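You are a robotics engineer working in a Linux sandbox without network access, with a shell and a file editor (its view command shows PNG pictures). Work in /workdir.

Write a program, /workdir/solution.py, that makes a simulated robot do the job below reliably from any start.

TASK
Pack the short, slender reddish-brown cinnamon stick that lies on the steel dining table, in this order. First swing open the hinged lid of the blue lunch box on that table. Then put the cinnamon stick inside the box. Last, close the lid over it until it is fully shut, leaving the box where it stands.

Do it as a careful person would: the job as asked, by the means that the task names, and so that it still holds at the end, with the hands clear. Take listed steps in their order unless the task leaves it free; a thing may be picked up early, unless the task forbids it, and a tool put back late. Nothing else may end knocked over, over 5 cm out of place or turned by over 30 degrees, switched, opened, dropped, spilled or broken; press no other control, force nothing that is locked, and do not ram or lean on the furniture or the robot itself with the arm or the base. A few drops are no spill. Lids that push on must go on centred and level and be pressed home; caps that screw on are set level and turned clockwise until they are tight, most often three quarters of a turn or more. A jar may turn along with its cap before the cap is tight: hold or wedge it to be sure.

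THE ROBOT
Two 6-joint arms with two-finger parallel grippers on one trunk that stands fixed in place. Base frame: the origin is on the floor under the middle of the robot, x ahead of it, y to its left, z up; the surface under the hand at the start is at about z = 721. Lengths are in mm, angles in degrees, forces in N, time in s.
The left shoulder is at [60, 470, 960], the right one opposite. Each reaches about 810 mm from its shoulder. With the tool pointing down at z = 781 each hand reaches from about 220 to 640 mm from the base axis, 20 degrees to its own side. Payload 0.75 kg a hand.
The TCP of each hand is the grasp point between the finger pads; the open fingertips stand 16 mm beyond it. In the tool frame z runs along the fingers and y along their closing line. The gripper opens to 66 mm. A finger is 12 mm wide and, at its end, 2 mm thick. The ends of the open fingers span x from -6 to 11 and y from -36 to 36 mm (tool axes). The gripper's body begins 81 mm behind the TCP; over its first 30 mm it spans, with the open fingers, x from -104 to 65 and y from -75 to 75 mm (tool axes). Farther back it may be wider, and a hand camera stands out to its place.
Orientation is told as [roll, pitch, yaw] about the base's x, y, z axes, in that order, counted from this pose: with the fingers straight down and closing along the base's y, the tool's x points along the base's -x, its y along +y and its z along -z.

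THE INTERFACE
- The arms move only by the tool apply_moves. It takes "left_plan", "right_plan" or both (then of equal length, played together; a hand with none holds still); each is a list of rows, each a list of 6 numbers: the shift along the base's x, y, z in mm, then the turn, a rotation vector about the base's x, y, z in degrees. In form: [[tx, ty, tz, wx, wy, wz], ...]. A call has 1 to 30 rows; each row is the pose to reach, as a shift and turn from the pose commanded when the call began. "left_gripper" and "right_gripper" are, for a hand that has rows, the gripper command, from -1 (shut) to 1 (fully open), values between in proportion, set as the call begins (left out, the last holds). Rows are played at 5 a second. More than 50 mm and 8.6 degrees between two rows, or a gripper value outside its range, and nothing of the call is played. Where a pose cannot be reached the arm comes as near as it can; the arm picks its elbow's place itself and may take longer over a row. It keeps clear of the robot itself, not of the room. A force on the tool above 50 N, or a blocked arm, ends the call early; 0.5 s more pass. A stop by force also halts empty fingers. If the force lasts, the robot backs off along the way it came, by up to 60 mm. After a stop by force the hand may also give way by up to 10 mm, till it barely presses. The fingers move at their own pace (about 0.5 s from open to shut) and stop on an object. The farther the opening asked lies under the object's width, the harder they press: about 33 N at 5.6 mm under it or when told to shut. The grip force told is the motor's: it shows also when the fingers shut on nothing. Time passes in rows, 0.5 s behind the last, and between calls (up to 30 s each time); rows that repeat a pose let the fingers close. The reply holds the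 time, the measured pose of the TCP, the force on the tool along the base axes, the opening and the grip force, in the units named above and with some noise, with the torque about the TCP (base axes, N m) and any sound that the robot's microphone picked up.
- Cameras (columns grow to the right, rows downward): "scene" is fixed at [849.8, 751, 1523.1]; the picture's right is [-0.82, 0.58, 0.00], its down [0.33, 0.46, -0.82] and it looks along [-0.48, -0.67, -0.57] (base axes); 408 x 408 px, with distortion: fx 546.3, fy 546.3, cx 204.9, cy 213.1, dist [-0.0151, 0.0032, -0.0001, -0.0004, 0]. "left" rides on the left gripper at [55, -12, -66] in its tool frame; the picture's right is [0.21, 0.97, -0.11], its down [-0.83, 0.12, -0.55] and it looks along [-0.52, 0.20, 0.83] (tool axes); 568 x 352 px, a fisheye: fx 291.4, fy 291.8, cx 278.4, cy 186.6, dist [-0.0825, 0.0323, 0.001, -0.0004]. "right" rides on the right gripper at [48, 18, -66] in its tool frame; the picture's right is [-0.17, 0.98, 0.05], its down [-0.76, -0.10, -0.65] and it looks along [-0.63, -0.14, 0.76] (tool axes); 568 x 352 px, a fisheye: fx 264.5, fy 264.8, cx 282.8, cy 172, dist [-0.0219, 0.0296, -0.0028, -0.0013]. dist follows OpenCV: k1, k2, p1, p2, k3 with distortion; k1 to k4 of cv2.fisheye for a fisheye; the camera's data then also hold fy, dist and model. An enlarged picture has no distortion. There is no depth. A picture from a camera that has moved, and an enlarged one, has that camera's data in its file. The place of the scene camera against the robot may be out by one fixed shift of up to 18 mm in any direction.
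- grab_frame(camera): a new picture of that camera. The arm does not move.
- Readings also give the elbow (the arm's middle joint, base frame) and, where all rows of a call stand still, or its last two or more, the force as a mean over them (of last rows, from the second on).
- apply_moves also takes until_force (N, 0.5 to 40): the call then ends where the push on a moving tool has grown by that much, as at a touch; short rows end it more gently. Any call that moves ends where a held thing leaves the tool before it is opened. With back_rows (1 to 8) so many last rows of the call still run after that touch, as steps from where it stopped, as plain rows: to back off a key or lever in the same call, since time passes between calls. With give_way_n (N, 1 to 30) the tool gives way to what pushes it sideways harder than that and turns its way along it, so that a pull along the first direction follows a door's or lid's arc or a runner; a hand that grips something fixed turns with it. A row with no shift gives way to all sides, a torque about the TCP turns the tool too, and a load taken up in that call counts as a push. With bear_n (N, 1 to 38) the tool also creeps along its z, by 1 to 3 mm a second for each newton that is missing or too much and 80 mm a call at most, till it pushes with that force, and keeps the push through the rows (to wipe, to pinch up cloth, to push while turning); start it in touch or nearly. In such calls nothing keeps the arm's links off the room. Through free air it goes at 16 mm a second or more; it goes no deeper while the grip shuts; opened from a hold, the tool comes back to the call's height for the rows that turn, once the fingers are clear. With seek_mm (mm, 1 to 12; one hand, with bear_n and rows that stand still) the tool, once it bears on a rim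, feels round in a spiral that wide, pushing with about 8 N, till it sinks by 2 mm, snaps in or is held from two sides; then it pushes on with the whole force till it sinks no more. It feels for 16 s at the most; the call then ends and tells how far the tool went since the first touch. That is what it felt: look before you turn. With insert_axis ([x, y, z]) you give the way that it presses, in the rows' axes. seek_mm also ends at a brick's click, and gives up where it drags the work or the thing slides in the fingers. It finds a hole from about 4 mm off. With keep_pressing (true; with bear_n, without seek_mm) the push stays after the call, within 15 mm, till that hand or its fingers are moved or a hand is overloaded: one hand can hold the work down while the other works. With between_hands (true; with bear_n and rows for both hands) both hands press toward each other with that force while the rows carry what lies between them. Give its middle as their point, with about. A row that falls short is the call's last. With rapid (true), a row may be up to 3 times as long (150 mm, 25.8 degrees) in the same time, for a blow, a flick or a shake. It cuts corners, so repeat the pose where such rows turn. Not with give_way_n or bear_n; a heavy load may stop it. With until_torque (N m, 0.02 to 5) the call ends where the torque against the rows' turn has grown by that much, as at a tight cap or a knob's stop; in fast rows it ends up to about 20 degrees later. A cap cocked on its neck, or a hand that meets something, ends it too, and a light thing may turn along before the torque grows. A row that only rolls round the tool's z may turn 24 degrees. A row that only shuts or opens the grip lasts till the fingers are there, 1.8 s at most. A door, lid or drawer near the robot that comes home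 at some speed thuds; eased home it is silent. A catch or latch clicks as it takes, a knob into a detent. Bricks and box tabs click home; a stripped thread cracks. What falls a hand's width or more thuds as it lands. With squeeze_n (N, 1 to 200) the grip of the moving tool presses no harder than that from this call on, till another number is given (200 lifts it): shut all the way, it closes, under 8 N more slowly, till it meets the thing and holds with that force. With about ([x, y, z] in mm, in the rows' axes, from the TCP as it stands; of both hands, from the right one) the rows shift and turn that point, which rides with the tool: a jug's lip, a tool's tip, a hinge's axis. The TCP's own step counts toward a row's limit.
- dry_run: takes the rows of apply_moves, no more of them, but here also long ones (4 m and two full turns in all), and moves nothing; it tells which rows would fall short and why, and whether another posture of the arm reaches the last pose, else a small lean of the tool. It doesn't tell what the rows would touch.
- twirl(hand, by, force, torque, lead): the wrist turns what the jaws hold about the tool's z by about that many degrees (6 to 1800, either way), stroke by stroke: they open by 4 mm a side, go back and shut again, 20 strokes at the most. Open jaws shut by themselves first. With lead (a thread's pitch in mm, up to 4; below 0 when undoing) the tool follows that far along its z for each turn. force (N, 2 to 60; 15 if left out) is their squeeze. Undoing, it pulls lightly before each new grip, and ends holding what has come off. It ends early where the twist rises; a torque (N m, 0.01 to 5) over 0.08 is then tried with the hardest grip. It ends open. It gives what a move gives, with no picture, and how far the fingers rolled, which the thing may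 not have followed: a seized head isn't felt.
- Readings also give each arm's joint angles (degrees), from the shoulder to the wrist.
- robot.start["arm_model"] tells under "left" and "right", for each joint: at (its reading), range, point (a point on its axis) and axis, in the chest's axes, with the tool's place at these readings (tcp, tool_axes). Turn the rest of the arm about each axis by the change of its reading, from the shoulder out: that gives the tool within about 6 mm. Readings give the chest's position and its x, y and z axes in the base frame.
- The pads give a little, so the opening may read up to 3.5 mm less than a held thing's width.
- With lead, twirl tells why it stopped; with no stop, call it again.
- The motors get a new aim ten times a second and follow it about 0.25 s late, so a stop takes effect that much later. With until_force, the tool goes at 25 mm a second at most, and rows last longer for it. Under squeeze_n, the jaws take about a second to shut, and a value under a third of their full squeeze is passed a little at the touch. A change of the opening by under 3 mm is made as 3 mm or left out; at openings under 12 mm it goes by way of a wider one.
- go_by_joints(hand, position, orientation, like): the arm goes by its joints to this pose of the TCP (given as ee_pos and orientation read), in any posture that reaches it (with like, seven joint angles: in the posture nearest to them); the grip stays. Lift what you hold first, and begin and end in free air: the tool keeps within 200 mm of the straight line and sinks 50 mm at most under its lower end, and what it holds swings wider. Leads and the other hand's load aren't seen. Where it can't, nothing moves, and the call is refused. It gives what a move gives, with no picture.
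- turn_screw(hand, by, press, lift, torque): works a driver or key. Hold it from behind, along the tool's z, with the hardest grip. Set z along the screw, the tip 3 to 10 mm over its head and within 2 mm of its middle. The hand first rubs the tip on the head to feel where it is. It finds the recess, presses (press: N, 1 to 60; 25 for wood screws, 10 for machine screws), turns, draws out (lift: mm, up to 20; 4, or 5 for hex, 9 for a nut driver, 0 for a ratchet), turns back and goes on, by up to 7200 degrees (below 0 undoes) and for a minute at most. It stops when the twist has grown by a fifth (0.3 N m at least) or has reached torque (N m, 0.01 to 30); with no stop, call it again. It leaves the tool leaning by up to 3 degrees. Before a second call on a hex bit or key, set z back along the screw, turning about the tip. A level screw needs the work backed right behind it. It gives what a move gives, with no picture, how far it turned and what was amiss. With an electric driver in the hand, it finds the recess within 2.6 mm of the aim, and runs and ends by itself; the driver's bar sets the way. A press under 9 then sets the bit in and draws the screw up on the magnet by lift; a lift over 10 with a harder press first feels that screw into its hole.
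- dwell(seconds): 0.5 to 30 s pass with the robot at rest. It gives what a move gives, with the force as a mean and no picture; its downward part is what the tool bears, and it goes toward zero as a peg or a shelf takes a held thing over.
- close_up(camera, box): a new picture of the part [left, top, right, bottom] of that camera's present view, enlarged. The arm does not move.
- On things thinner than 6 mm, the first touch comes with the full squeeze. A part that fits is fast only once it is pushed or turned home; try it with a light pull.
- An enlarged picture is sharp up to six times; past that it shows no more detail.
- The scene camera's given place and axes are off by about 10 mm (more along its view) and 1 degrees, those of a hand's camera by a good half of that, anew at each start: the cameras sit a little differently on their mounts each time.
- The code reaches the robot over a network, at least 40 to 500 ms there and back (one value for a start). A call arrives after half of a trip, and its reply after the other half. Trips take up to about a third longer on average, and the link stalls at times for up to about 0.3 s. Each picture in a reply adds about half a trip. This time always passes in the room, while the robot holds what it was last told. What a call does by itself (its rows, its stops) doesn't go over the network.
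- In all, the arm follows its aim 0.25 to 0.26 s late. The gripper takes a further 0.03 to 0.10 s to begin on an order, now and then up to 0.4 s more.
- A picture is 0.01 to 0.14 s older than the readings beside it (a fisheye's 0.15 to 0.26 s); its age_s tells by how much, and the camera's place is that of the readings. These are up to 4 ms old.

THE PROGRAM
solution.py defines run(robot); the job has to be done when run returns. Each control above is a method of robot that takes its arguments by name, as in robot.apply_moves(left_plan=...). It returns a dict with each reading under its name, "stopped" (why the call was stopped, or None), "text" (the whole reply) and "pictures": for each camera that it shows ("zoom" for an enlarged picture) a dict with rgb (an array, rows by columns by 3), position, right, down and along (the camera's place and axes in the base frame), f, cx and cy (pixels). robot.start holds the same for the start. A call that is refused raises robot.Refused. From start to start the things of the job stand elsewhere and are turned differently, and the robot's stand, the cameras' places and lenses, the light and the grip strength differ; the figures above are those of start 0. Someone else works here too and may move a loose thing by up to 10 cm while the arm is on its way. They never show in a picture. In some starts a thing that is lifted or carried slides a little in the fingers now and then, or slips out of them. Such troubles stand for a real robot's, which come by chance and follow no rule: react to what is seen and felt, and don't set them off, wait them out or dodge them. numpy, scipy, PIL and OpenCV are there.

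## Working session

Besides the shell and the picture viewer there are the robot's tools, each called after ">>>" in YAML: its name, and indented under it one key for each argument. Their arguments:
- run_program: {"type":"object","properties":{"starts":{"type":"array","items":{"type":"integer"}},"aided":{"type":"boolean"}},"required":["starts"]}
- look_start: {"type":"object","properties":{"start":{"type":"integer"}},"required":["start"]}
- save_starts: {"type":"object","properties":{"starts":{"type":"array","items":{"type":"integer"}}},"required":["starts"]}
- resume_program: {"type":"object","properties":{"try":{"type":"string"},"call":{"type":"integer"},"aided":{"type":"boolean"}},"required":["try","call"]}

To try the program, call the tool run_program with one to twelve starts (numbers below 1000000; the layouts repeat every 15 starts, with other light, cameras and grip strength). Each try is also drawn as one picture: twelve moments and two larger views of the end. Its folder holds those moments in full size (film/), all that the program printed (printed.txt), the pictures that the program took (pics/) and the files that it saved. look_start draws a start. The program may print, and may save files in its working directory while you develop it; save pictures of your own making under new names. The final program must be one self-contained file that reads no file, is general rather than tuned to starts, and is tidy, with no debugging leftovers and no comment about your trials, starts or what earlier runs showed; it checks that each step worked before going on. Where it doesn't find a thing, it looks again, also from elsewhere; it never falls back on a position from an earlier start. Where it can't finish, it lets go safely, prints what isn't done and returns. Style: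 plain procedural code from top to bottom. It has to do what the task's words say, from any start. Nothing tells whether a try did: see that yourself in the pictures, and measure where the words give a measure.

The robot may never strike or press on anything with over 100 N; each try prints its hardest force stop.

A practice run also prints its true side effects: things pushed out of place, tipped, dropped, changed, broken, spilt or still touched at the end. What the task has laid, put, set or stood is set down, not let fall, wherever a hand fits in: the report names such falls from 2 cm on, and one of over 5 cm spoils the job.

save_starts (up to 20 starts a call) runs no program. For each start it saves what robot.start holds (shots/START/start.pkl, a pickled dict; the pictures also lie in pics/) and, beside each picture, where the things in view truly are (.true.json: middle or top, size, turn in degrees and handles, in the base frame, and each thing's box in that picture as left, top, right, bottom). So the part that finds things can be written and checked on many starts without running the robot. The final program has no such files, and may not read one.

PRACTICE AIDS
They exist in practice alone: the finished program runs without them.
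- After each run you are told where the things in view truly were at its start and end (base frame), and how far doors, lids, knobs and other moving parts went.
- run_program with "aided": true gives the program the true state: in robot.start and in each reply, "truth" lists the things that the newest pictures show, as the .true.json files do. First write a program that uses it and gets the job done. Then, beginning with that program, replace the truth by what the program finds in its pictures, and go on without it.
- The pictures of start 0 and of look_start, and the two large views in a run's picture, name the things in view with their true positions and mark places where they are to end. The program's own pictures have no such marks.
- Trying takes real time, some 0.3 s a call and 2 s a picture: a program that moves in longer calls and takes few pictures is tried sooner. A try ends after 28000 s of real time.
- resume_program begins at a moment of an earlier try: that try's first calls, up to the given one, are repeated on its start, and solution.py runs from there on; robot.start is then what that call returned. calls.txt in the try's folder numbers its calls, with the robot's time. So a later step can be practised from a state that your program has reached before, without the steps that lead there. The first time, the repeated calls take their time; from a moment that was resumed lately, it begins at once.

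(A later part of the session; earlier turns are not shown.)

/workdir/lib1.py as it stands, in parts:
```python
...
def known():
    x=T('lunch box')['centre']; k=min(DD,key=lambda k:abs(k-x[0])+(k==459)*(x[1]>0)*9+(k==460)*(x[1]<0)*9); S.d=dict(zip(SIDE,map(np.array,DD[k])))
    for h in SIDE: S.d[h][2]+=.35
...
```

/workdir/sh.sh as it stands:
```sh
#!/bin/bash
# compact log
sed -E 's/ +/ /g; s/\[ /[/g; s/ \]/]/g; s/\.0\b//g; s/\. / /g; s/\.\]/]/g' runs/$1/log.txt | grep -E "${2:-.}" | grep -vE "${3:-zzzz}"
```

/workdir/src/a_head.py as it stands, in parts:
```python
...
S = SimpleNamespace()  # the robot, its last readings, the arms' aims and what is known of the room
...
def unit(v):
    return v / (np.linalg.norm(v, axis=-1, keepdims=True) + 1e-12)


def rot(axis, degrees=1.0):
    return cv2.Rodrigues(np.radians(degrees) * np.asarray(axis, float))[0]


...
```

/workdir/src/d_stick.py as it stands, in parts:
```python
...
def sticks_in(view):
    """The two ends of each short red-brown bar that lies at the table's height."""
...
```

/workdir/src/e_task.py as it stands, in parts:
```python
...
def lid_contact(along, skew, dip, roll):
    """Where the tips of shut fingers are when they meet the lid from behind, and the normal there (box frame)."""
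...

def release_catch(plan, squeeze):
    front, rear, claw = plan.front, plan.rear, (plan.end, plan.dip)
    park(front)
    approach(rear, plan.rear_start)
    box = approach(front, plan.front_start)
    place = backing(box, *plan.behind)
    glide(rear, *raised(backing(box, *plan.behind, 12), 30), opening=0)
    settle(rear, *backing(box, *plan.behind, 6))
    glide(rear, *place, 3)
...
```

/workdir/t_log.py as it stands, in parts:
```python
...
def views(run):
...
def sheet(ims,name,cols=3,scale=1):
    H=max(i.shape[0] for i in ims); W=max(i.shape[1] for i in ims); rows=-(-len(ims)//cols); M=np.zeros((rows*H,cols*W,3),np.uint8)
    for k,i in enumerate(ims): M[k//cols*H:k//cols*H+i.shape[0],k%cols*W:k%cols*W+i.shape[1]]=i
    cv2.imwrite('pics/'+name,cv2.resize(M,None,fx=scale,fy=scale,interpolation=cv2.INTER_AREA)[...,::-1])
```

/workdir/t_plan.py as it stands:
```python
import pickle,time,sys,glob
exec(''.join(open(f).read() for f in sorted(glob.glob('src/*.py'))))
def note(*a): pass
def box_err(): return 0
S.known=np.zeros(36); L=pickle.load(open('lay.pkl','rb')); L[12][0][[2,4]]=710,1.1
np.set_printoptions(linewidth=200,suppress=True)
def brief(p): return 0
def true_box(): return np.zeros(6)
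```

>>> run_program:
  starts: [5,10,4,6,9,14]
  aided: true

```text
start 5: the program ran to its end; ended at 431 s after 187 calls; force stops 0; side effects: none; picture: runs/045_start5/film.png
truly, at the start (base frame, mm): lunch box lid middle [499.0, 86.0, 783.0], turned to -0.0 degrees (shut 0.0, open 105.0); cinnamon quill middle [312.0, -42.0, 717.0], turned -89.0 degrees; chopstick middle [400.0, 225.0, 713.0], turned 6.0 degrees; chopstick middle [398.0, 239.0, 713.0], turned 6.0 degrees; lunch box middle [502.0, 87.0, 734.0], turned -61.0 degrees; used rice bowl middle [387.0, 366.0, 737.0], turned -91.0 degrees; table drawer middle [361.0, 99.0, 613.0], slid to 0.0 (shut 0.0, open 255.0)
truly, at the end (base frame, mm): lunch box lid middle [503.0, 86.0, 783.0], turned to -0.0 degrees (shut 0.0, open 105.0); used rice bowl middle [387.0, 366.0, 737.0], turned -91.0 degrees; chopstick middle [398.0, 239.0, 713.0], turned 6.0 degrees; chopstick middle [400.0, 225.0, 713.0], turned 6.0 degrees
truly, parts that move: lunch box lid turns from 0 (shut) to 105 (open) degrees: -0 at the start, -0 to 105 on the way, -0 at the end; table drawer slides from 0 (shut) to 255 (open) mm: 0 at the start, 0 to 0 on the way, 0 at the end; tea air pot pump slides from 0 (shut) to 25 (open) mm: -0 at the start, -0 to -0 on the way, -0 at the end
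Done: find the box and the stick
Done: open the lid
Done: lay the stick in the box
Done: shut the lid
Done: leave the box in its place

start 10: the program ran to its end; ended at 450 s after 186 calls; force stops 0; side effects: none; picture: runs/045_start10/film.png
truly, at the start (base frame, mm): lunch box lid middle [543.0, -141.0, 797.0], turned to -0.0 degrees (shut 0.0, open 105.0); cinnamon quill middle [419.0, 64.0, 732.0], turned 134.0 degrees; chopstick middle [556.0, 163.0, 729.0], turned 6.0 degrees; chopstick middle [517.0, 262.0, 729.0], turned 1.0 degrees; table drawer middle [419.0, 87.0, 629.0], slid to 0.0 (shut 0.0, open 255.0); used rice bowl middle [510.0, 356.0, 752.0], turned -124.0 degrees; lunch box middle [546.0, -139.0, 749.0], turned -48.0 degrees
truly, at the end (base frame, mm): lunch box lid middle [547.0, -143.0, 797.0], turned to -0.0 degrees (shut 0.0, open 105.0); cinnamon quill middle [549.0, -120.0, 736.0], turned 47.0 degrees; used rice bowl middle [510.0, 356.0, 752.0], turned -124.0 degrees; chopstick middle [517.0, 262.0, 729.0], turned 1.0 degrees; chopstick middle [556.0, 163.0, 729.0], turned 6.0 degrees; lunch box middle [549.0, -141.0, 749.0], turned -44.0 degrees
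truly, parts that move: lunch box lid turns from 0 (shut) to 105 (open) degrees: -0 at the start, -0 to 105 on the way, -0 at the end; table drawer slides from 0 (shut) to 255 (open) mm: 0 at the start, 0 to 0 on the way, 0 at the end
Done: find the box and the stick
Done: open the lid
Done: lay the stick in the box
Done: shut the lid
Done: leave the box in its place

start 4: the program ran to its end; ended at 744 s after 340 calls; force stops 0; side effects: none; picture: runs/045_start4/film.png
truly, at the start (base frame, mm): lunch box lid middle [552.0, -23.0, 784.0], turned to -0.0 degrees (shut 0.0, open 105.0); cinnamon quill middle [343.0, 143.0, 723.0], turned 128.0 degrees; lunch box middle [555.0, -23.0, 739.0], turned -93.0 degrees; chopstick middle [400.0, 277.0, 720.0], turned -4.0 degrees; chopstick middle [401.0, 291.0, 720.0], turned -4.0 degrees; table drawer middle [368.0, 102.0, 620.0], slid to 0.0 (shut 0.0, open 255.0)
truly, at the end (base frame, mm): lunch box lid middle [545.0, -16.0, 784.0], turned to -0.0 degrees (shut 0.0, open 105.0); used rice bowl middle [408.0, 376.0, 744.0], turned -94.0 degrees; chopstick middle [401.0, 291.0, 720.0], turned -4.0 degrees; chopstick middle [400.0, 277.0, 720.0], turned -4.0 degrees
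truly, parts that move: lunch box lid turns from 0 (shut) to 105 (open) degrees: -0 at the start, -0 to 105 on the way, -0 at the end; table drawer slides from 0 (shut) to 255 (open) mm: 0 at the start, 0 to 0 on the way, 0 at the end
Done: find the box and the stick
Done: open the lid
Done: lay the stick in the box
Done: shut the lid
Not done: leave the box in its place

start 6: the program ran to its end; ended at 649 s after 280 calls; force stops 0; side effects: none; picture: runs/045_start6/film.png
truly, at the start (base frame, mm): lunch box lid middle [347.0, 107.0, 785.0], turned to -0.0 degrees (shut 0.0, open 105.0); cinnamon quill middle [247.0, -63.0, 728.0], turned -45.0 degrees; lunch box middle [349.0, 107.0, 743.0], turned -87.0 degrees; used rice bowl middle [291.0, 376.0, 749.0], turned -93.0 degrees; chopstick middle [308.0, 265.0, 726.0], turned 3.0 degrees; chopstick middle [309.0, 251.0, 726.0], turned 3.0 degrees; table drawer middle [360.0, 132.0, 626.0], slid to 0.0 (shut 0.0, open 255.0)
truly, at the end (base frame, mm): lunch box lid middle [346.0, 111.0, 785.0], turned to -0.0 degrees (shut 0.0, open 105.0); lunch box top [348.0, 110.0, 726.0], turned -93.0 degrees; used rice bowl middle [291.0, 376.0, 749.0], turned -93.0 degrees; chopstick middle [308.0, 265.0, 726.0], turned 3.0 degrees; chopstick middle [309.0, 251.0, 726.0], turned 3.0 degrees; lunch box middle [348.0, 110.0, 743.0], turned -93.0 degrees
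truly, parts that move: lunch box lid turns from 0 (shut) to 105 (open) degrees: -0 at the start, -0 to 105 on the way, -0 at the end; table drawer slides from 0 (shut) to 255 (open) mm: 0 at the start, 0 to 0 on the way, 0 at the end
Done: find the box and the stick
Done: open the lid
Done: lay the stick in the box
Done: shut the lid
Done: leave the box in its place

start 9: the program ran to its end; ended at 552 s after 223 calls; force stops 0; side effects: none; picture: runs/045_start9/film.png
truly, at the start (base frame, mm): lunch box lid middle [484.0, -107.0, 781.0], turned to -0.0 degrees (shut 0.0, open 105.0); cinnamon quill middle [312.0, 36.0, 723.0], turned -109.0 degrees; chopstick middle [494.0, 153.0, 720.0], turned 22.0 degrees; lunch box middle [484.0, -109.0, 738.0], turned 167.0 degrees; chopstick middle [520.0, 218.0, 720.0], turned 3.0 degrees; table drawer middle [393.0, 78.0, 620.0], slid to 0.0 (shut 0.0, open 255.0); used rice bowl middle [529.0, 317.0, 744.0], turned -55.0 degrees
truly, at the end (base frame, mm): lunch box lid middle [484.0, -108.0, 781.0], turned to -0.0 degrees (shut 0.0, open 105.0); used rice bowl middle [529.0, 317.0, 744.0], turned -55.0 degrees; chopstick middle [520.0, 218.0, 720.0], turned 3.0 degrees; chopstick middle [494.0, 153.0, 720.0], turned 22.0 degrees; lunch box middle [484.0, -110.0, 738.0], turned 168.0 degrees
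truly, parts that move: lunch box lid turns from 0 (shut) to 105 (open) degrees: -0 at the start, -0 to 105 on the way, -0 at the end; table drawer slides from 0 (shut) to 255 (open) mm: 0 at the start, 0 to 0 on the way, 0 at the end
Done: find the box and the stick
Done: open the lid
Done: lay the stick in the box
Done: shut the lid
Done: leave the box in its place

start 14: the program ran to its end; ended at 540 s after 218 calls; force stops 0; side effects: none; picture: runs/045_start14/film.png
truly, at the start (base frame, mm): lunch box lid middle [348.0, -170.0, 790.0], turned to -0.0 degrees (shut 0.0, open 105.0); cinnamon quill middle [294.0, -12.0, 730.0], turned -126.0 degrees; lunch box top [347.0, -172.0, 728.0], turned 157.0 degrees; lunch box middle [347.0, -172.0, 745.0], turned 157.0 degrees; chopstick middle [371.0, 154.0, 727.0], turned -4.0 degrees; chopstick middle [372.0, 168.0, 727.0], turned -4.0 degrees; used rice bowl middle [379.0, 253.0, 751.0], turned -94.0 degrees; table drawer middle [396.0, 31.0, 627.0], slid to 0.0 (shut 0.0, open 255.0)
truly, at the end (base frame, mm): lunch box lid middle [378.0, -177.0, 790.0], turned to -0.0 degrees (shut 0.0, open 105.0); cinnamon quill middle [390.0, -165.0, 734.0], turned -114.0 degrees; used rice bowl middle [379.0, 253.0, 751.0], turned -94.0 degrees; lunch box middle [377.0, -179.0, 745.0], turned 157.0 degrees; chopstick middle [372.0, 168.0, 727.0], turned -4.0 degrees; chopstick middle [371.0, 154.0, 727.0], turned -4.0 degrees
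truly, parts that move: lunch box lid turns from 0 (shut) to 105 (open) degrees: -0 at the start, -0 to 105 on the way, -0 at the end; table drawer slides from 0 (shut) to 255 (open) mm: 0 at the start, 0 to 0 on the way, 0 at the end
Done: find the box and the stick
Done: open the lid
Done: lay the stick in the box
Done: shut the lid
Done: leave the box in its place
```

```bash
cd /workdir && cat > t_sl.py <<'E'
from t_log import *
import re
for run in sys.argv[1:]:
    print(run); last=None
    for l in open(f'runs/{run}/log.txt'):
        l=re.sub(r' +',' ',l.strip()).replace('[ ','[').replace('. ',' ').replace(' ]',']').replace('.]',']')
        m=re.search(r"T \[([^]]*)\]",l)
        if m: last=m.group(1)
        if l.startswith('PLAN'): print('  [',last,']',l[:l.index('{')],re.search(r"'cost': [-0-9.]+",l).group(0))
        elif l.startswith(('SETBACK','GOAL','PRESS')): print('  ',l[:120])
        elif 'slide_box/bear' in l: print('     ',re.sub(r'q \[[^]]*\] d5 [-0-9.]+ ','',l)[:130].replace('slide_box/bear_down',''))
    print('  [',last,']')
E
python3 t_sl.py 045_start4 045_start14 045_start6 045_start9
```

```text
045_start4
  [ 555 -23 -93 -0 ] PLAN the lid's top 31  'cost': -25.0
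      #28  r [546 -87 811] e [5.3 -3.5 5.1] F [19 11 2] 0.0 25.0 T [539 -26 -99 -0] 0
      #29  r [537 -80 811] e [1.5 -0.1 5] F [10 9 -2] 0.0 24.7 T [534 -23 -99 -0] 0
  [ 534 -23 -99 -0 ] PLAN the lid's top 34  'cost': -24.0
      #38  r [515 -34 808] e [5.6 -3 6.4] F [17 14 3] 0.0 25.2 T [521 -25 -100 -0] 0
      #39  r [508 -30 808] e [4.1 -2.3 6.5] F [7 7 -3] 0.0 25.7 T [515 -23 -100 -0] 0
  [ 515 -23 -100 -0 ] PLAN the catch 10  'cost': 40.0
  [ 529 -16 -107 -0 ] PLAN the catch 11  'cost': 36.0
  [ 546 -14 -116 2.5 ] PLAN the lid's rim 75  'cost': 16.0
  [ 550 -15 -116 105 ] PLAN the stick 1  'cost': 11.0
  [ 550 -15 -116 105 ] PLAN the stick 1  'cost': 32.0
  [ 550 -15 -116 105 ] PLAN the lid's rim 20  'cost': 10.0
  [ 550 -16 -115 2.5 ] PLAN the lid's top 52  'cost': -25.0
   PRESS 4
  [ 552 -19 -115 -0 ] PLAN the lid's top 27  'cost': -24.0
      #289  r [520 -29 808] e [-4.5 7.1 5.9] F [-13 -6 10] 0.0 23.1 T [549 -29 -113 -0] 0
      #290  r [523 -34 808] e [-5.9 9.3 6.1] F [-11 -3 3] 0.0 23.5 T [552 -33 -112 -0] 0
  [ 553 -34 -112 -0 ] PLAN the lid's top 6  'cost': -13.0
      #302  r [591 -33 808] e [1 -2.9 6.2] F [-14 -14 7] 0.0 22.0 T [556 -18 -109 -0] 0
      #303  r [590 -28 809] e [1.4 -1.3 6.3] F [-21 -21 3] 0.0 21.9 T [557 -16 -109 -0] 0
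  [ 556 -16 -109 -0 ] PLAN the lid's top 24  'cost': -20.0
      #314  l [531 -3 809] e [7.6 7.2 6.6] F [-9 17 11] 0.0 25.6 T [557 -26 -108 -0] 0
      #315  l [520 -18 809] e [3.3 -0.9 7.1] F [0 1 5] 0.0 26.2 T [547 -38 -106 -0] 0
  [ 547 -38 -106 -0 ] PLAN the lid's top 10  'cost': -18.0
      #325  r [591 -51 807] e [3.1 -3.9 5.3] F [-18 -14 14] 0.0 25.9 T [557 -26 -103 -0] 0
      #326  r [591 -49 808] e [6.1 -5.9 5.5] F [-18 -16 6] 0.0 25.5 T [557 -24 -103 -0] 0
  [ 556 -24 -103 -0 ] PLAN the lid's top 10  'cost': -14.0
      #335  l [580 40 808] e [3.4 2.1 5.7] F [20 -15 4] 0.0 23.2 T [550 -18 -100 -0] 0
      #336  l [579 40 808] e [5.2 4.1 5.8] F [19 -13 0] 0.0 23.4 T [549 -18 -100 -0] 0
  [ 548 -16 -99 -0 ]
045_start14
  [ 347 -172 157 -0 ] PLAN the lid's top 107  'cost': -42.0
      #33  r [324 -141 815] e [1.9 0.9 4.3] F [10 10 2] 0.0 25.8 T [329 -169 160 -0] 0
      #34  r [321 -142 815] e [1.2 1.3 4.4] F [3 3 -4] 0.0 25.9 T [327 -170 161 -0] 0
  [ 327 -170 161 -0 ] PLAN the lid's top 119  'cost': -42.0
      #45  r [314 -176 814] e [3.9 -0.1 4.2] F [10 7 4] 0.0 26.3 T [312 -169 161 -0] 0
      #46  r [308 -175 815] e [1.9 1.2 4.7] F [6 6 -2] 0.0 26.1 T [307 -168 161 -0] 0
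  [ 307 -168 161 -0 ] PLAN the catch 16  'cost': 18.0
  [ 311 -166 161 2.6 ] PLAN the lid's rim 94  'cost': 33.0
  [ 308 -176 160 105 ] PLAN the stick 2  'cost': 3.0
  [ 308 -176 160 105 ] PLAN the lid's rim 36  'cost': 20.0
  [ 308 -177 159 2.6 ] PLAN the lid's top 121  'cost': -42.0
   PRESS 4
  [ 308 -177 159 -0 ] PLAN the lid's top 113  'cost': -42.0
      #201  r [343 -170 814] e [-2.4 3.6 3.9] F [-11 -8 16] 0.0 26.2 T [348 -166 158 -0] 0
      #202  r [348 -174 814] e [0.4 3.7 4.2] F [-2 0 2] 0.0 26.0 T [353 -169 157 -0] 0
  [ 353 -170 157 -0 ] PLAN the lid's top 112  'cost': -42.0
      #212  r [365 -175 813] e [-2.3 3 2.8] F [-12 -6 12] 0.0 25.9 T [373 -175 157 -0] 0
      #213  r [369 -180 813] e [-0.7 0.6 3.1] F [-4 -3 3] 0.0 25.8 T [376 -179 157 -0] 0
  [ 377 -179 157 -0 ]
045_start6
  [ 349 107 -87 -0 ] PLAN the lid's top 111  'cost': -42.0
      #31  l [392 101 805] e [-3.7 -2.7 2.6] F [-16 11 13] 0.0 17.6 T [397 102 -87 -0] 0
      #32  l [398 104 805] e [-1.7 -2.9 2.7] F [-7 4 7] 0.0 17.3 T [402 104 -88 -0] 0
  [ 403 105 -87 -0 ] PLAN the catch 11  'cost': 37.0
  [ 415 103 -97 -0 ] PLAN the catch 17  'cost': 27.0
  [ 429 110 -104 -0 ] PLAN the catch 18  'cost': 26.0
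  [ 433 111 -108 2.6 ] PLAN the lid's rim 313  'cost': 17.0
  [ 436 112 -112 105 ] PLAN the stick 2  'cost': 11.0
  [ 438 111 -112 105 ] PLAN the lid's rim 55  'cost': 11.0
  [ 436 106 -110 2.6 ] PLAN the lid's top 122  'cost': -42.0
   PRESS 24
  [ 434 108 -111 -0 ] PLAN the lid's top 87  'cost': -42.0
      #275  l [356 128 806] e [4.1 -0.2 5.5] F [14 -14 4] 0.0 17.1 T [353 110 -94 -0] 0
      #276  l [351 128 806] e [3.5 -0.2 5.6] F [13 -13 0] 0.0 17.8 T [348 110 -93 -0] 0
  [ 348 110 -93 -0 ]
045_start9
  [ 484 -109 167 -0 ] PLAN the lid's top 61  'cost': -33.0
      #37  r [492 -72 805] e [5.6 -7.1 3.6] F [-9 -12 9] 0.0 22.6 T [474 -97 170 -0] 0
      #38  r [483 -61 805] e [1.7 -3.1 3.6] F [-13 -13 4] 0.0 22.7 T [467 -88 171 -0] 0
  [ 467 -88 171 -0 ] PLAN the lid's top 99  'cost': -42.0
      #49  r [443 -91 805] e [4.3 -2.7 3.3] F [17 14 4] 0.0 22.2 T [453 -90 171 -0] 0
      #50  r [434 -87 805] e [0.5 -1.7 3.4] F [-3 -3 -4] 0.0 23.0 T [448 -89 171 -0] 0
  [ 447 -89 171 -0 ] PLAN the catch 86  'cost': 21.0
  [ 448 -89 171 2.6 ] PLAN the lid's rim 35  'cost': 28.0
  [ 449 -94 170 105 ] PLAN the stick 2  'cost': 12.0
  [ 449 -94 170 105 ] PLAN the lid's rim 42  'cost': 16.0
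  [ 449 -94 170 2.6 ] PLAN the lid's top 96  'cost': -38.0
   PRESS 4
  [ 449 -94 170 -0 ] PLAN the lid's top 90  'cost': -41.0
      #217  r [476 -92 805] e [-6 6.4 3.3] F [-17 -10 10] 0.0 22.8 T [475 -102 168 -0] 0
      #218  r [484 -99 806] e [-4.5 5.6 3.6] F [-12 -8 4] 0.0 22.6 T [482 -109 168 -0] 0
  [ 484 -110 168 -0 ]
```

```bash
cd /workdir && ./sh.sh 045_start14 "^check|^fit|^scene|^seat|votes" | cut -c1-170; ./sh.sh 045_start4 "release_catch" | sed -E 's/q \[[^]]*\] d5 [-0-9.]+ //g; s/release_catch//' | cut -c1-170 | head -24
```

```text
scene [4.5 -6.5 -4.3 -0.8 -2.1 -0]
seat left [-0.6 -2.7 -1.8 -0 0.5 0.2]
seat right [-2.7 -2.8 6.3 0.2 -0 -0.1]
votes [0.4 0 0 1.4 0 0]
fit ['left', 'left', 'left', 'right', 'right', 'right'] [-1.4 -3.8 1 -0.7 -1.4 0] [1.3 0 -0.5 -1.8 -1.2 0.4] [-1.3 0.3 -0.4 0.4 2.6 1.6]
check left True 0.99 [-2 -3.4 1 -0.9 -1.4 0.7] [1.3 0.1 -0.5 -1.8 -1.7 0.4]
check right True 0.99 [-2.1 -3.2 1 -1 -1.5 0.5] [-1.3 0.1 -0.4 0.5 2.9 1.5]
check left True 0.98 [0.5 -2.9 1.2 -1.3 -1.5 0] [1.3 0.1 -0.6 -1.9 -2 0.5]
check right True 0.95 [-0.5 -3 0.9 -1.4 -1.5 0.1] [-1.3 0.1 -0.4 0.2 2.7 1.6]
check left True 0.98 [1.5 -3.5 0.9 -0.7 -1.5 0.1] [1.3 0.2 -0.6 -2 -2 0.6]
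check right True 0.99 [-0.1 -2.6 0.5 -1 -1.5 0.3] [-1.3 0.2 -0.4 0.6 2.6 1.8]
check left True 0.98 [-0.2 -2.9 -0.5 -1.2 -1.3 0.1] [1.4 0.1 -0.3 -2.3 -2.3 0.7]
check left True 0.98 [-1.7 -3.3 -0.3 -0.8 -1.3 0.5] [1.4 0.1 -0.4 -1.7 -1.9 0.6]
check right True 1 [-3.8 -3.4 0.1 -1.3 -1.5 0.4] [-1.3 0.2 -0.2 0.5 2.7 1.6]
check left True 0.99 [-3.7 -2.1 0.2 -1.3 -1.6 0.2] [1.6 0.1 -0.2 -1.9 -2 0.9]
check right True 0.9 [-3.3 -1.2 0.3 -1.4 -1.6 0.7] [-1.2 0.1 -0.2 0.7 2.3 1.5]
check left True 0.9 [-3.2 -5.2 0.4 -1.3 -1.6 3.1] [1.6 -0 -0.3 -2.1 -2.1 0.7]
check right True 0.84 [-2.5 -2.9 0.6 -1.4 -1.6 3] [-1.2 -0.2 -0.2 0.3 2.7 1.6]
check left True 0.9 [-3 -5.3 0.6 -1.4 -1.6 3] [1.6 -0.1 -0.3 -2.1 -2 0.7]
check right True 0.91 [-1.9 -5.8 0.7 -1.1 -1.6 1.8] [-1.2 -0.1 -0.1 0.4 2.4 1.4]
check left True 0.99 [-2.3 -3.3 0.6 -1 -1.6 0.4] [1.5 -0 -0.3 -2 -2 0.7]
check right True 0.97 [-2.9 -3.7 0.3 -0.9 -1.6 0.6] [-1.3 -0 -0.2 0.4 2.8 1.6]
check left True 0.99 [-2.5 -4.2 0.3 -1.1 -1.6 0.4] [1.6 0 -0.4 -1.9 -2.1 0.7]
check right True 0.98 [-2.7 -4.3 0.2 -1.1 -1.6 0.6] [-1.3 0 -0.1 0.3 2.7 1.6]
check left True 0.57 [-27.2 3.5 0.2 -0.2 -1.6 2] [1.7 0.1 -0.3 -1.6 -1.8 0.7]
check right True 0.92 [-11.3 0.1 0.8 -1.1 -1.7 -0.3] [-1 0.1 0 1.4 2.8 1.4]
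check left True 0.59 [-19.5 2.1 0.7 -0.7 -1.7 0.6] [1.6 0 -0.3 -1.8 -1.7 0.7]
#50 /glide r [601 -111 812] e [1.1 -0.7 -1.4] F [-25 -9 7] 0 22.3 T [515 -23 -100 -0] 0 
#52 /glide r [586 -106 775] e [-2 -0.6 -6.7] F [27 8 -12] 0 23.1 T [515 -23 -100 -0] 0 
#53 /glide l [416 -34 769] e [-0.5 2.6 -0.9] F [-7 11 8] 32 T [515 -23 -100 -0] 0 
#55 /glide l [438 -41 769] e [-1.7 -1.2 -1.1] F [-9 12 8] 32 T [517 -23 -99 -0] 0 
#56 /bear l [440 -41 769] e [0.4 -0.6 -1.1] F [-12 4 1] 32 r [583 -107 776] e [-5.1 -1.9 -5.3] F [34 4 -10] 0 23.1 T [524 -20 -105 -0] 0 
#57 /bear l [440 -43 773] e [0.7 -1.5 2.2] F [-27 22 11] 32 r [582 -107 776] e [-6 -1.9 -5.1] F [30 -1 -5] 0 22.6 T [528 -18 -108 -0] 0 
#58 /bear l [440 -43 773] e [0.6 -1 2.3] F [-27 24 9] 31.9 r [582 -107 776] e [-6.3 -1.9 -5.1] F [31 -2 0] 0 22.6 T [528 -18 -108 -0] 0 
#59 /bear l [439 -44 773] e [0.4 -1.3 1.8] F [-28 26 10] 32 r [582 -107 776] e [-6.3 -1.9 -5.1] F [31 -1 -1] 0 22.7 T [528 -18 -108 -0] 0 
#60 /bear l [439 -48 777] e [0.2 -4.5 6.2] F [-28 25 10] 31.7 r [582 -107 776] e [-6.3 -1.9 -5.1] F [31 -2 0] 0 22 T [528 -18 -108 -0] 0 
#61 /bear l [439 -48 778] e [0.3 -4.5 6.7] F [-28 26 10] 31.7 r [582 -107 776] e [-6.3 -1.9 -5.1] F [32 -1 0] 0 22.5 T [528 -18 -108 -0] 0 
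#62 /bear l [438 -50 777] e [-0.7 -5.1 5.3] F [-29 27 10] 31.7 r [582 -107 776] e [-6.3 -1.9 -5.1] F [32 -2 0] 0 22.4 T [528 -18 -108 -0] 0 
#63 /bear l [438 -50 776] e [-0.9 -5.4 5.1] F [-30 28 11] 31.7 r [582 -107 776] e [-6.3 -1.9 -5.1] F [31 -2 0] 0 22.5 T [528 -18 -108 -0] 0 
#64 /bear l [438 -51 777] e [-0.9 -5.1 5.3] F [-29 29 10] 31.7 r [582 -107 776] e [-6.3 -1.9 -5.1] F [30 -1 0] 0 22.6 T [528 -18 -108 -0] 0 
#65 /bear l [437 -52 776] e [-1 -5.5 4.9] F [-30 29 10] 31.5 r [582 -107 776] e [-6.3 -1.9 -5.1] F [31 -1 0] 0 22.7 T [528 -18 -108 -0] 0 
#66 /bear l [437 -51 775] e [-1.2 -4.6 4.2] F [-30 30 9] 31.5 r [582 -107 776] e [-6.3 -1.9 -5.1] F [31 -1 0] 0 22.2 T [528 -18 -108 -0] 0 
#67 /bear l [437 -51 776] e [-1.1 -4.2 4.7] F [-31 31 10] 31.5 r [582 -107 776] e [-6.3 -1.9 -5.1] F [30 -1 0] 0 22.5 T [528 -18 -108 -0] 0 
#68 /bear l [437 -53 775] e [-1.2 -4.9 4.4] F [-25 20 8] 31.7 r [582 -107 776] e [-6.7 -1.5 -5.1] F [30 -2 0] 0 22.6 T [528 -17 -108 0.6] 0 
#69 /bear l [437 -51 774] e [-1 -3.1 3.5] F [-6 15 6] 32 r [584 -105 779] e [-4.7 0.2 -2.6] F [1 0 -7] 0 23.4 T [529 -16 -107 -0] 0 
#70 /glide l [416 -41 762] e [0.8 3.1 -8.9] F [11 -24 -11] 32 T [529 -16 -107 -0] 0 
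#71 /glide l [416 -42 803] e [-0.2 -0.7 0.7] F [11 -23 -10] 32 T [529 -16 -107 -0] 0 
#72 /glide r [601 -133 829] e [0.8 0 -0.8] F [-4 0 -8] 0 22.6 T [529 -16 -107 -0] 0 
#84 /glide r [600 -114 810] e [-0.4 0.1 -2.5] F [-21 -9 5] 0 26 T [529 -16 -107 -0] 0 
#86 /glide r [588 -108 777] e [-1.5 -0.2 -3.3] F [12 4 -4] 0 26 T [529 -16 -107 -0] 0 
#87 /glide l [428 -18 769] e [0.6 -0.9 0.4] F [-9 9 8] 32 T [529 -16 -107 -0] 0 
```

```bash
cd /workdir && cat > t_pop.py <<'E'
from t_plan import *
import re
for run in sorted(sum((glob.glob(f'runs/{a}_*') for a in sys.argv[1:]),[])):
    cur=None
    for l in open(run+'/log.txt'):
        if l.startswith('PLAN the catch'): cur=eval(l[l.index('{'):]); tr=[]
        m=re.search(r"T \[([^]]*)\]",l)
        if cur and m and 'release_catch' in l: tr.append(np.array(m.group(1).split(),float))
        if cur and l.startswith(('LID','SETBACK')):
            if tr:
                tr=np.array(tr); spot,normal=lid_contact(*cur['behind']); a=np.degrees(np.arccos(np.array([Y,normal])@unit(spot-np.array([cur['end']*33,-66,42]))))
                d=tr[-1]-tr[0]; loc=np.r_[d[:2],0]@rot(Z,tr[0,2])
                print(run[5:],'cost',cur['cost'],cur['front'][0],cur['end'],cur['dip'],cur['behind'],a.round(),'moved',loc[:2].round(),(d[2]+180)%360-180,'OK' if tr[-1,3]>1 else 'FAIL',l.strip()[:60] if 'SET' in l else '')
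            cur=None
E
python3 t_pop.py 042 043 044 045
```

```text
042_start0 cost 10.0 r 1 40 (33, 0, 42, 90) [4. 4.] moved [ 2. -3.] -1.0 OK 
042_start8 cost 17.0 l 1 35 (33, -20, 42, 270) [4. 4.] moved [-1.  6.] -4.0 FAIL 
042_start8 cost 17.0 l 1 35 (33, -20, 42, 0) [4. 4.] moved [-1.  2.] -3.0 FAIL 
042_start8 cost 17.0 l 1 35 (33, -20, 42, 0) [4. 4.] moved [-3.  3.] -1.0 OK 
043_start1 cost 15.0 l 1 45 (33, 0, 42, 90) [4. 4.] moved [-2.  2.] 0.0 OK 
043_start11 cost 9.0 r -1 45 (-33, 0, 42, 90) [4. 4.] moved [3. 0.] 0.0 OK 
043_start2 cost 14.0 r -1 50 (-33, 20, 42, 0) [4. 4.] moved [1. 3.] 4.0 OK 
043_start3 cost 18.0 r -1 45 (-33, 60, 42, 90) [4. 4.] moved [ 2. -2.] 2.0 OK 
043_start6 cost 37.0 l 1 50 (55, -80, 42, 270) [10.  9.] moved [2. 9.] -6.0 OK 
043_start7 cost 23.0 r 1 50 (33, 40, 42, 90) [4. 4.] moved [ 4. -2.] -3.0 OK 
044_start1 cost 15.0 l 1 45 (33, 0, 42, 90) [4. 4.] moved [-1.  1.] 0.0 OK 
044_start10 cost 34.0 r -1 40 (-55, 80, 42, 90) [10.  9.] moved [11. 11.] 10.0 OK 
044_start12 cost 31.0 r -1 40 (-55, 80, 28, 0) [10.  7.] moved [ 8. 16.] 9.0 FAIL 
044_start12 cost 26.0 r -1 40 (-33, 60, 42, 90) [4. 4.] moved [ 4. -1.] 1.0 OK 
044_start5 cost 29.0 r 1 40 (33, 60, 42, 90) [4. 4.] moved [-3. -1.] 0.0 OK 
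045_start10 cost 34.0 r -1 40 (-55, 80, 42, 90) [10.  9.] moved [10. 11.] 9.0 OK 
045_start14 cost 18.0 l 1 45 (33, 20, 42, 90) [4. 4.] moved [-3. -3.] 0.0 OK 
045_start4 cost 40.0 l 1 45 (55, -80, 28, 0) [10.  7.] moved [-9. 13.] -7.0 FAIL 
045_start4 cost 36.0 l 1 40 (55, -80, 28, 0) [10.  7.] moved [-7. 16.] -9.0 OK 
045_start5 cost 29.0 r 1 40 (33, 60, 42, 90) [4. 4.] moved [1. 2.] 1.0 OK 
045_start6 cost 37.0 l 1 50 (55, -80, 42, 270) [10.  9.] moved [ 3. 12.] -10.0 FAIL 
045_start6 cost 27.0 l 1 45 (55, -80, 28, 0) [10.  7.] moved [-9. 13.] -7.0 FAIL 
045_start6 cost 26.0 l 1 45 (33, -80, 42, 90) [ 4. 12.] moved [-2.  4.] -4.0 OK 
045_start9 cost 21.0 l 1 40 (33, 0, 42, 90) [4. 4.] moved [-1. -0.] 0.0 OK 
```

```bash
cd /workdir && cat > t_s5.py <<'E'
from t_log import *
ims=[]; V=[]
for k,v,T in views(sys.argv[1]):
    if k>int(sys.argv[2]): break
    V.append((k,v)); known=S.known.copy(); seat=S.seat
S.known=known; S.seat=seat
for k,v in V:
    f=sticks_in(v); print(k,v['camera'],[e.mean(0).round() for e in f]); I=v['rgb'].copy(); cv2.putText(I,str(k),(10,30),0,1,(255,255,0),2); ims.append(I)
sheet(ims[-12:],'a.png',4,.75)
E
python3 t_s5.py 044_start12 42
```

```text
3 scene [array([324., -70., 718.])]
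4 scene [array([325., -70., 718.])]
5 left []
8 left []
11 left []
13 left []
14 right []
18 right []
20 right []
22 right []
23 scene []
26 left []
29 right []
32 left []
35 right []
38 left []
41 right []
```

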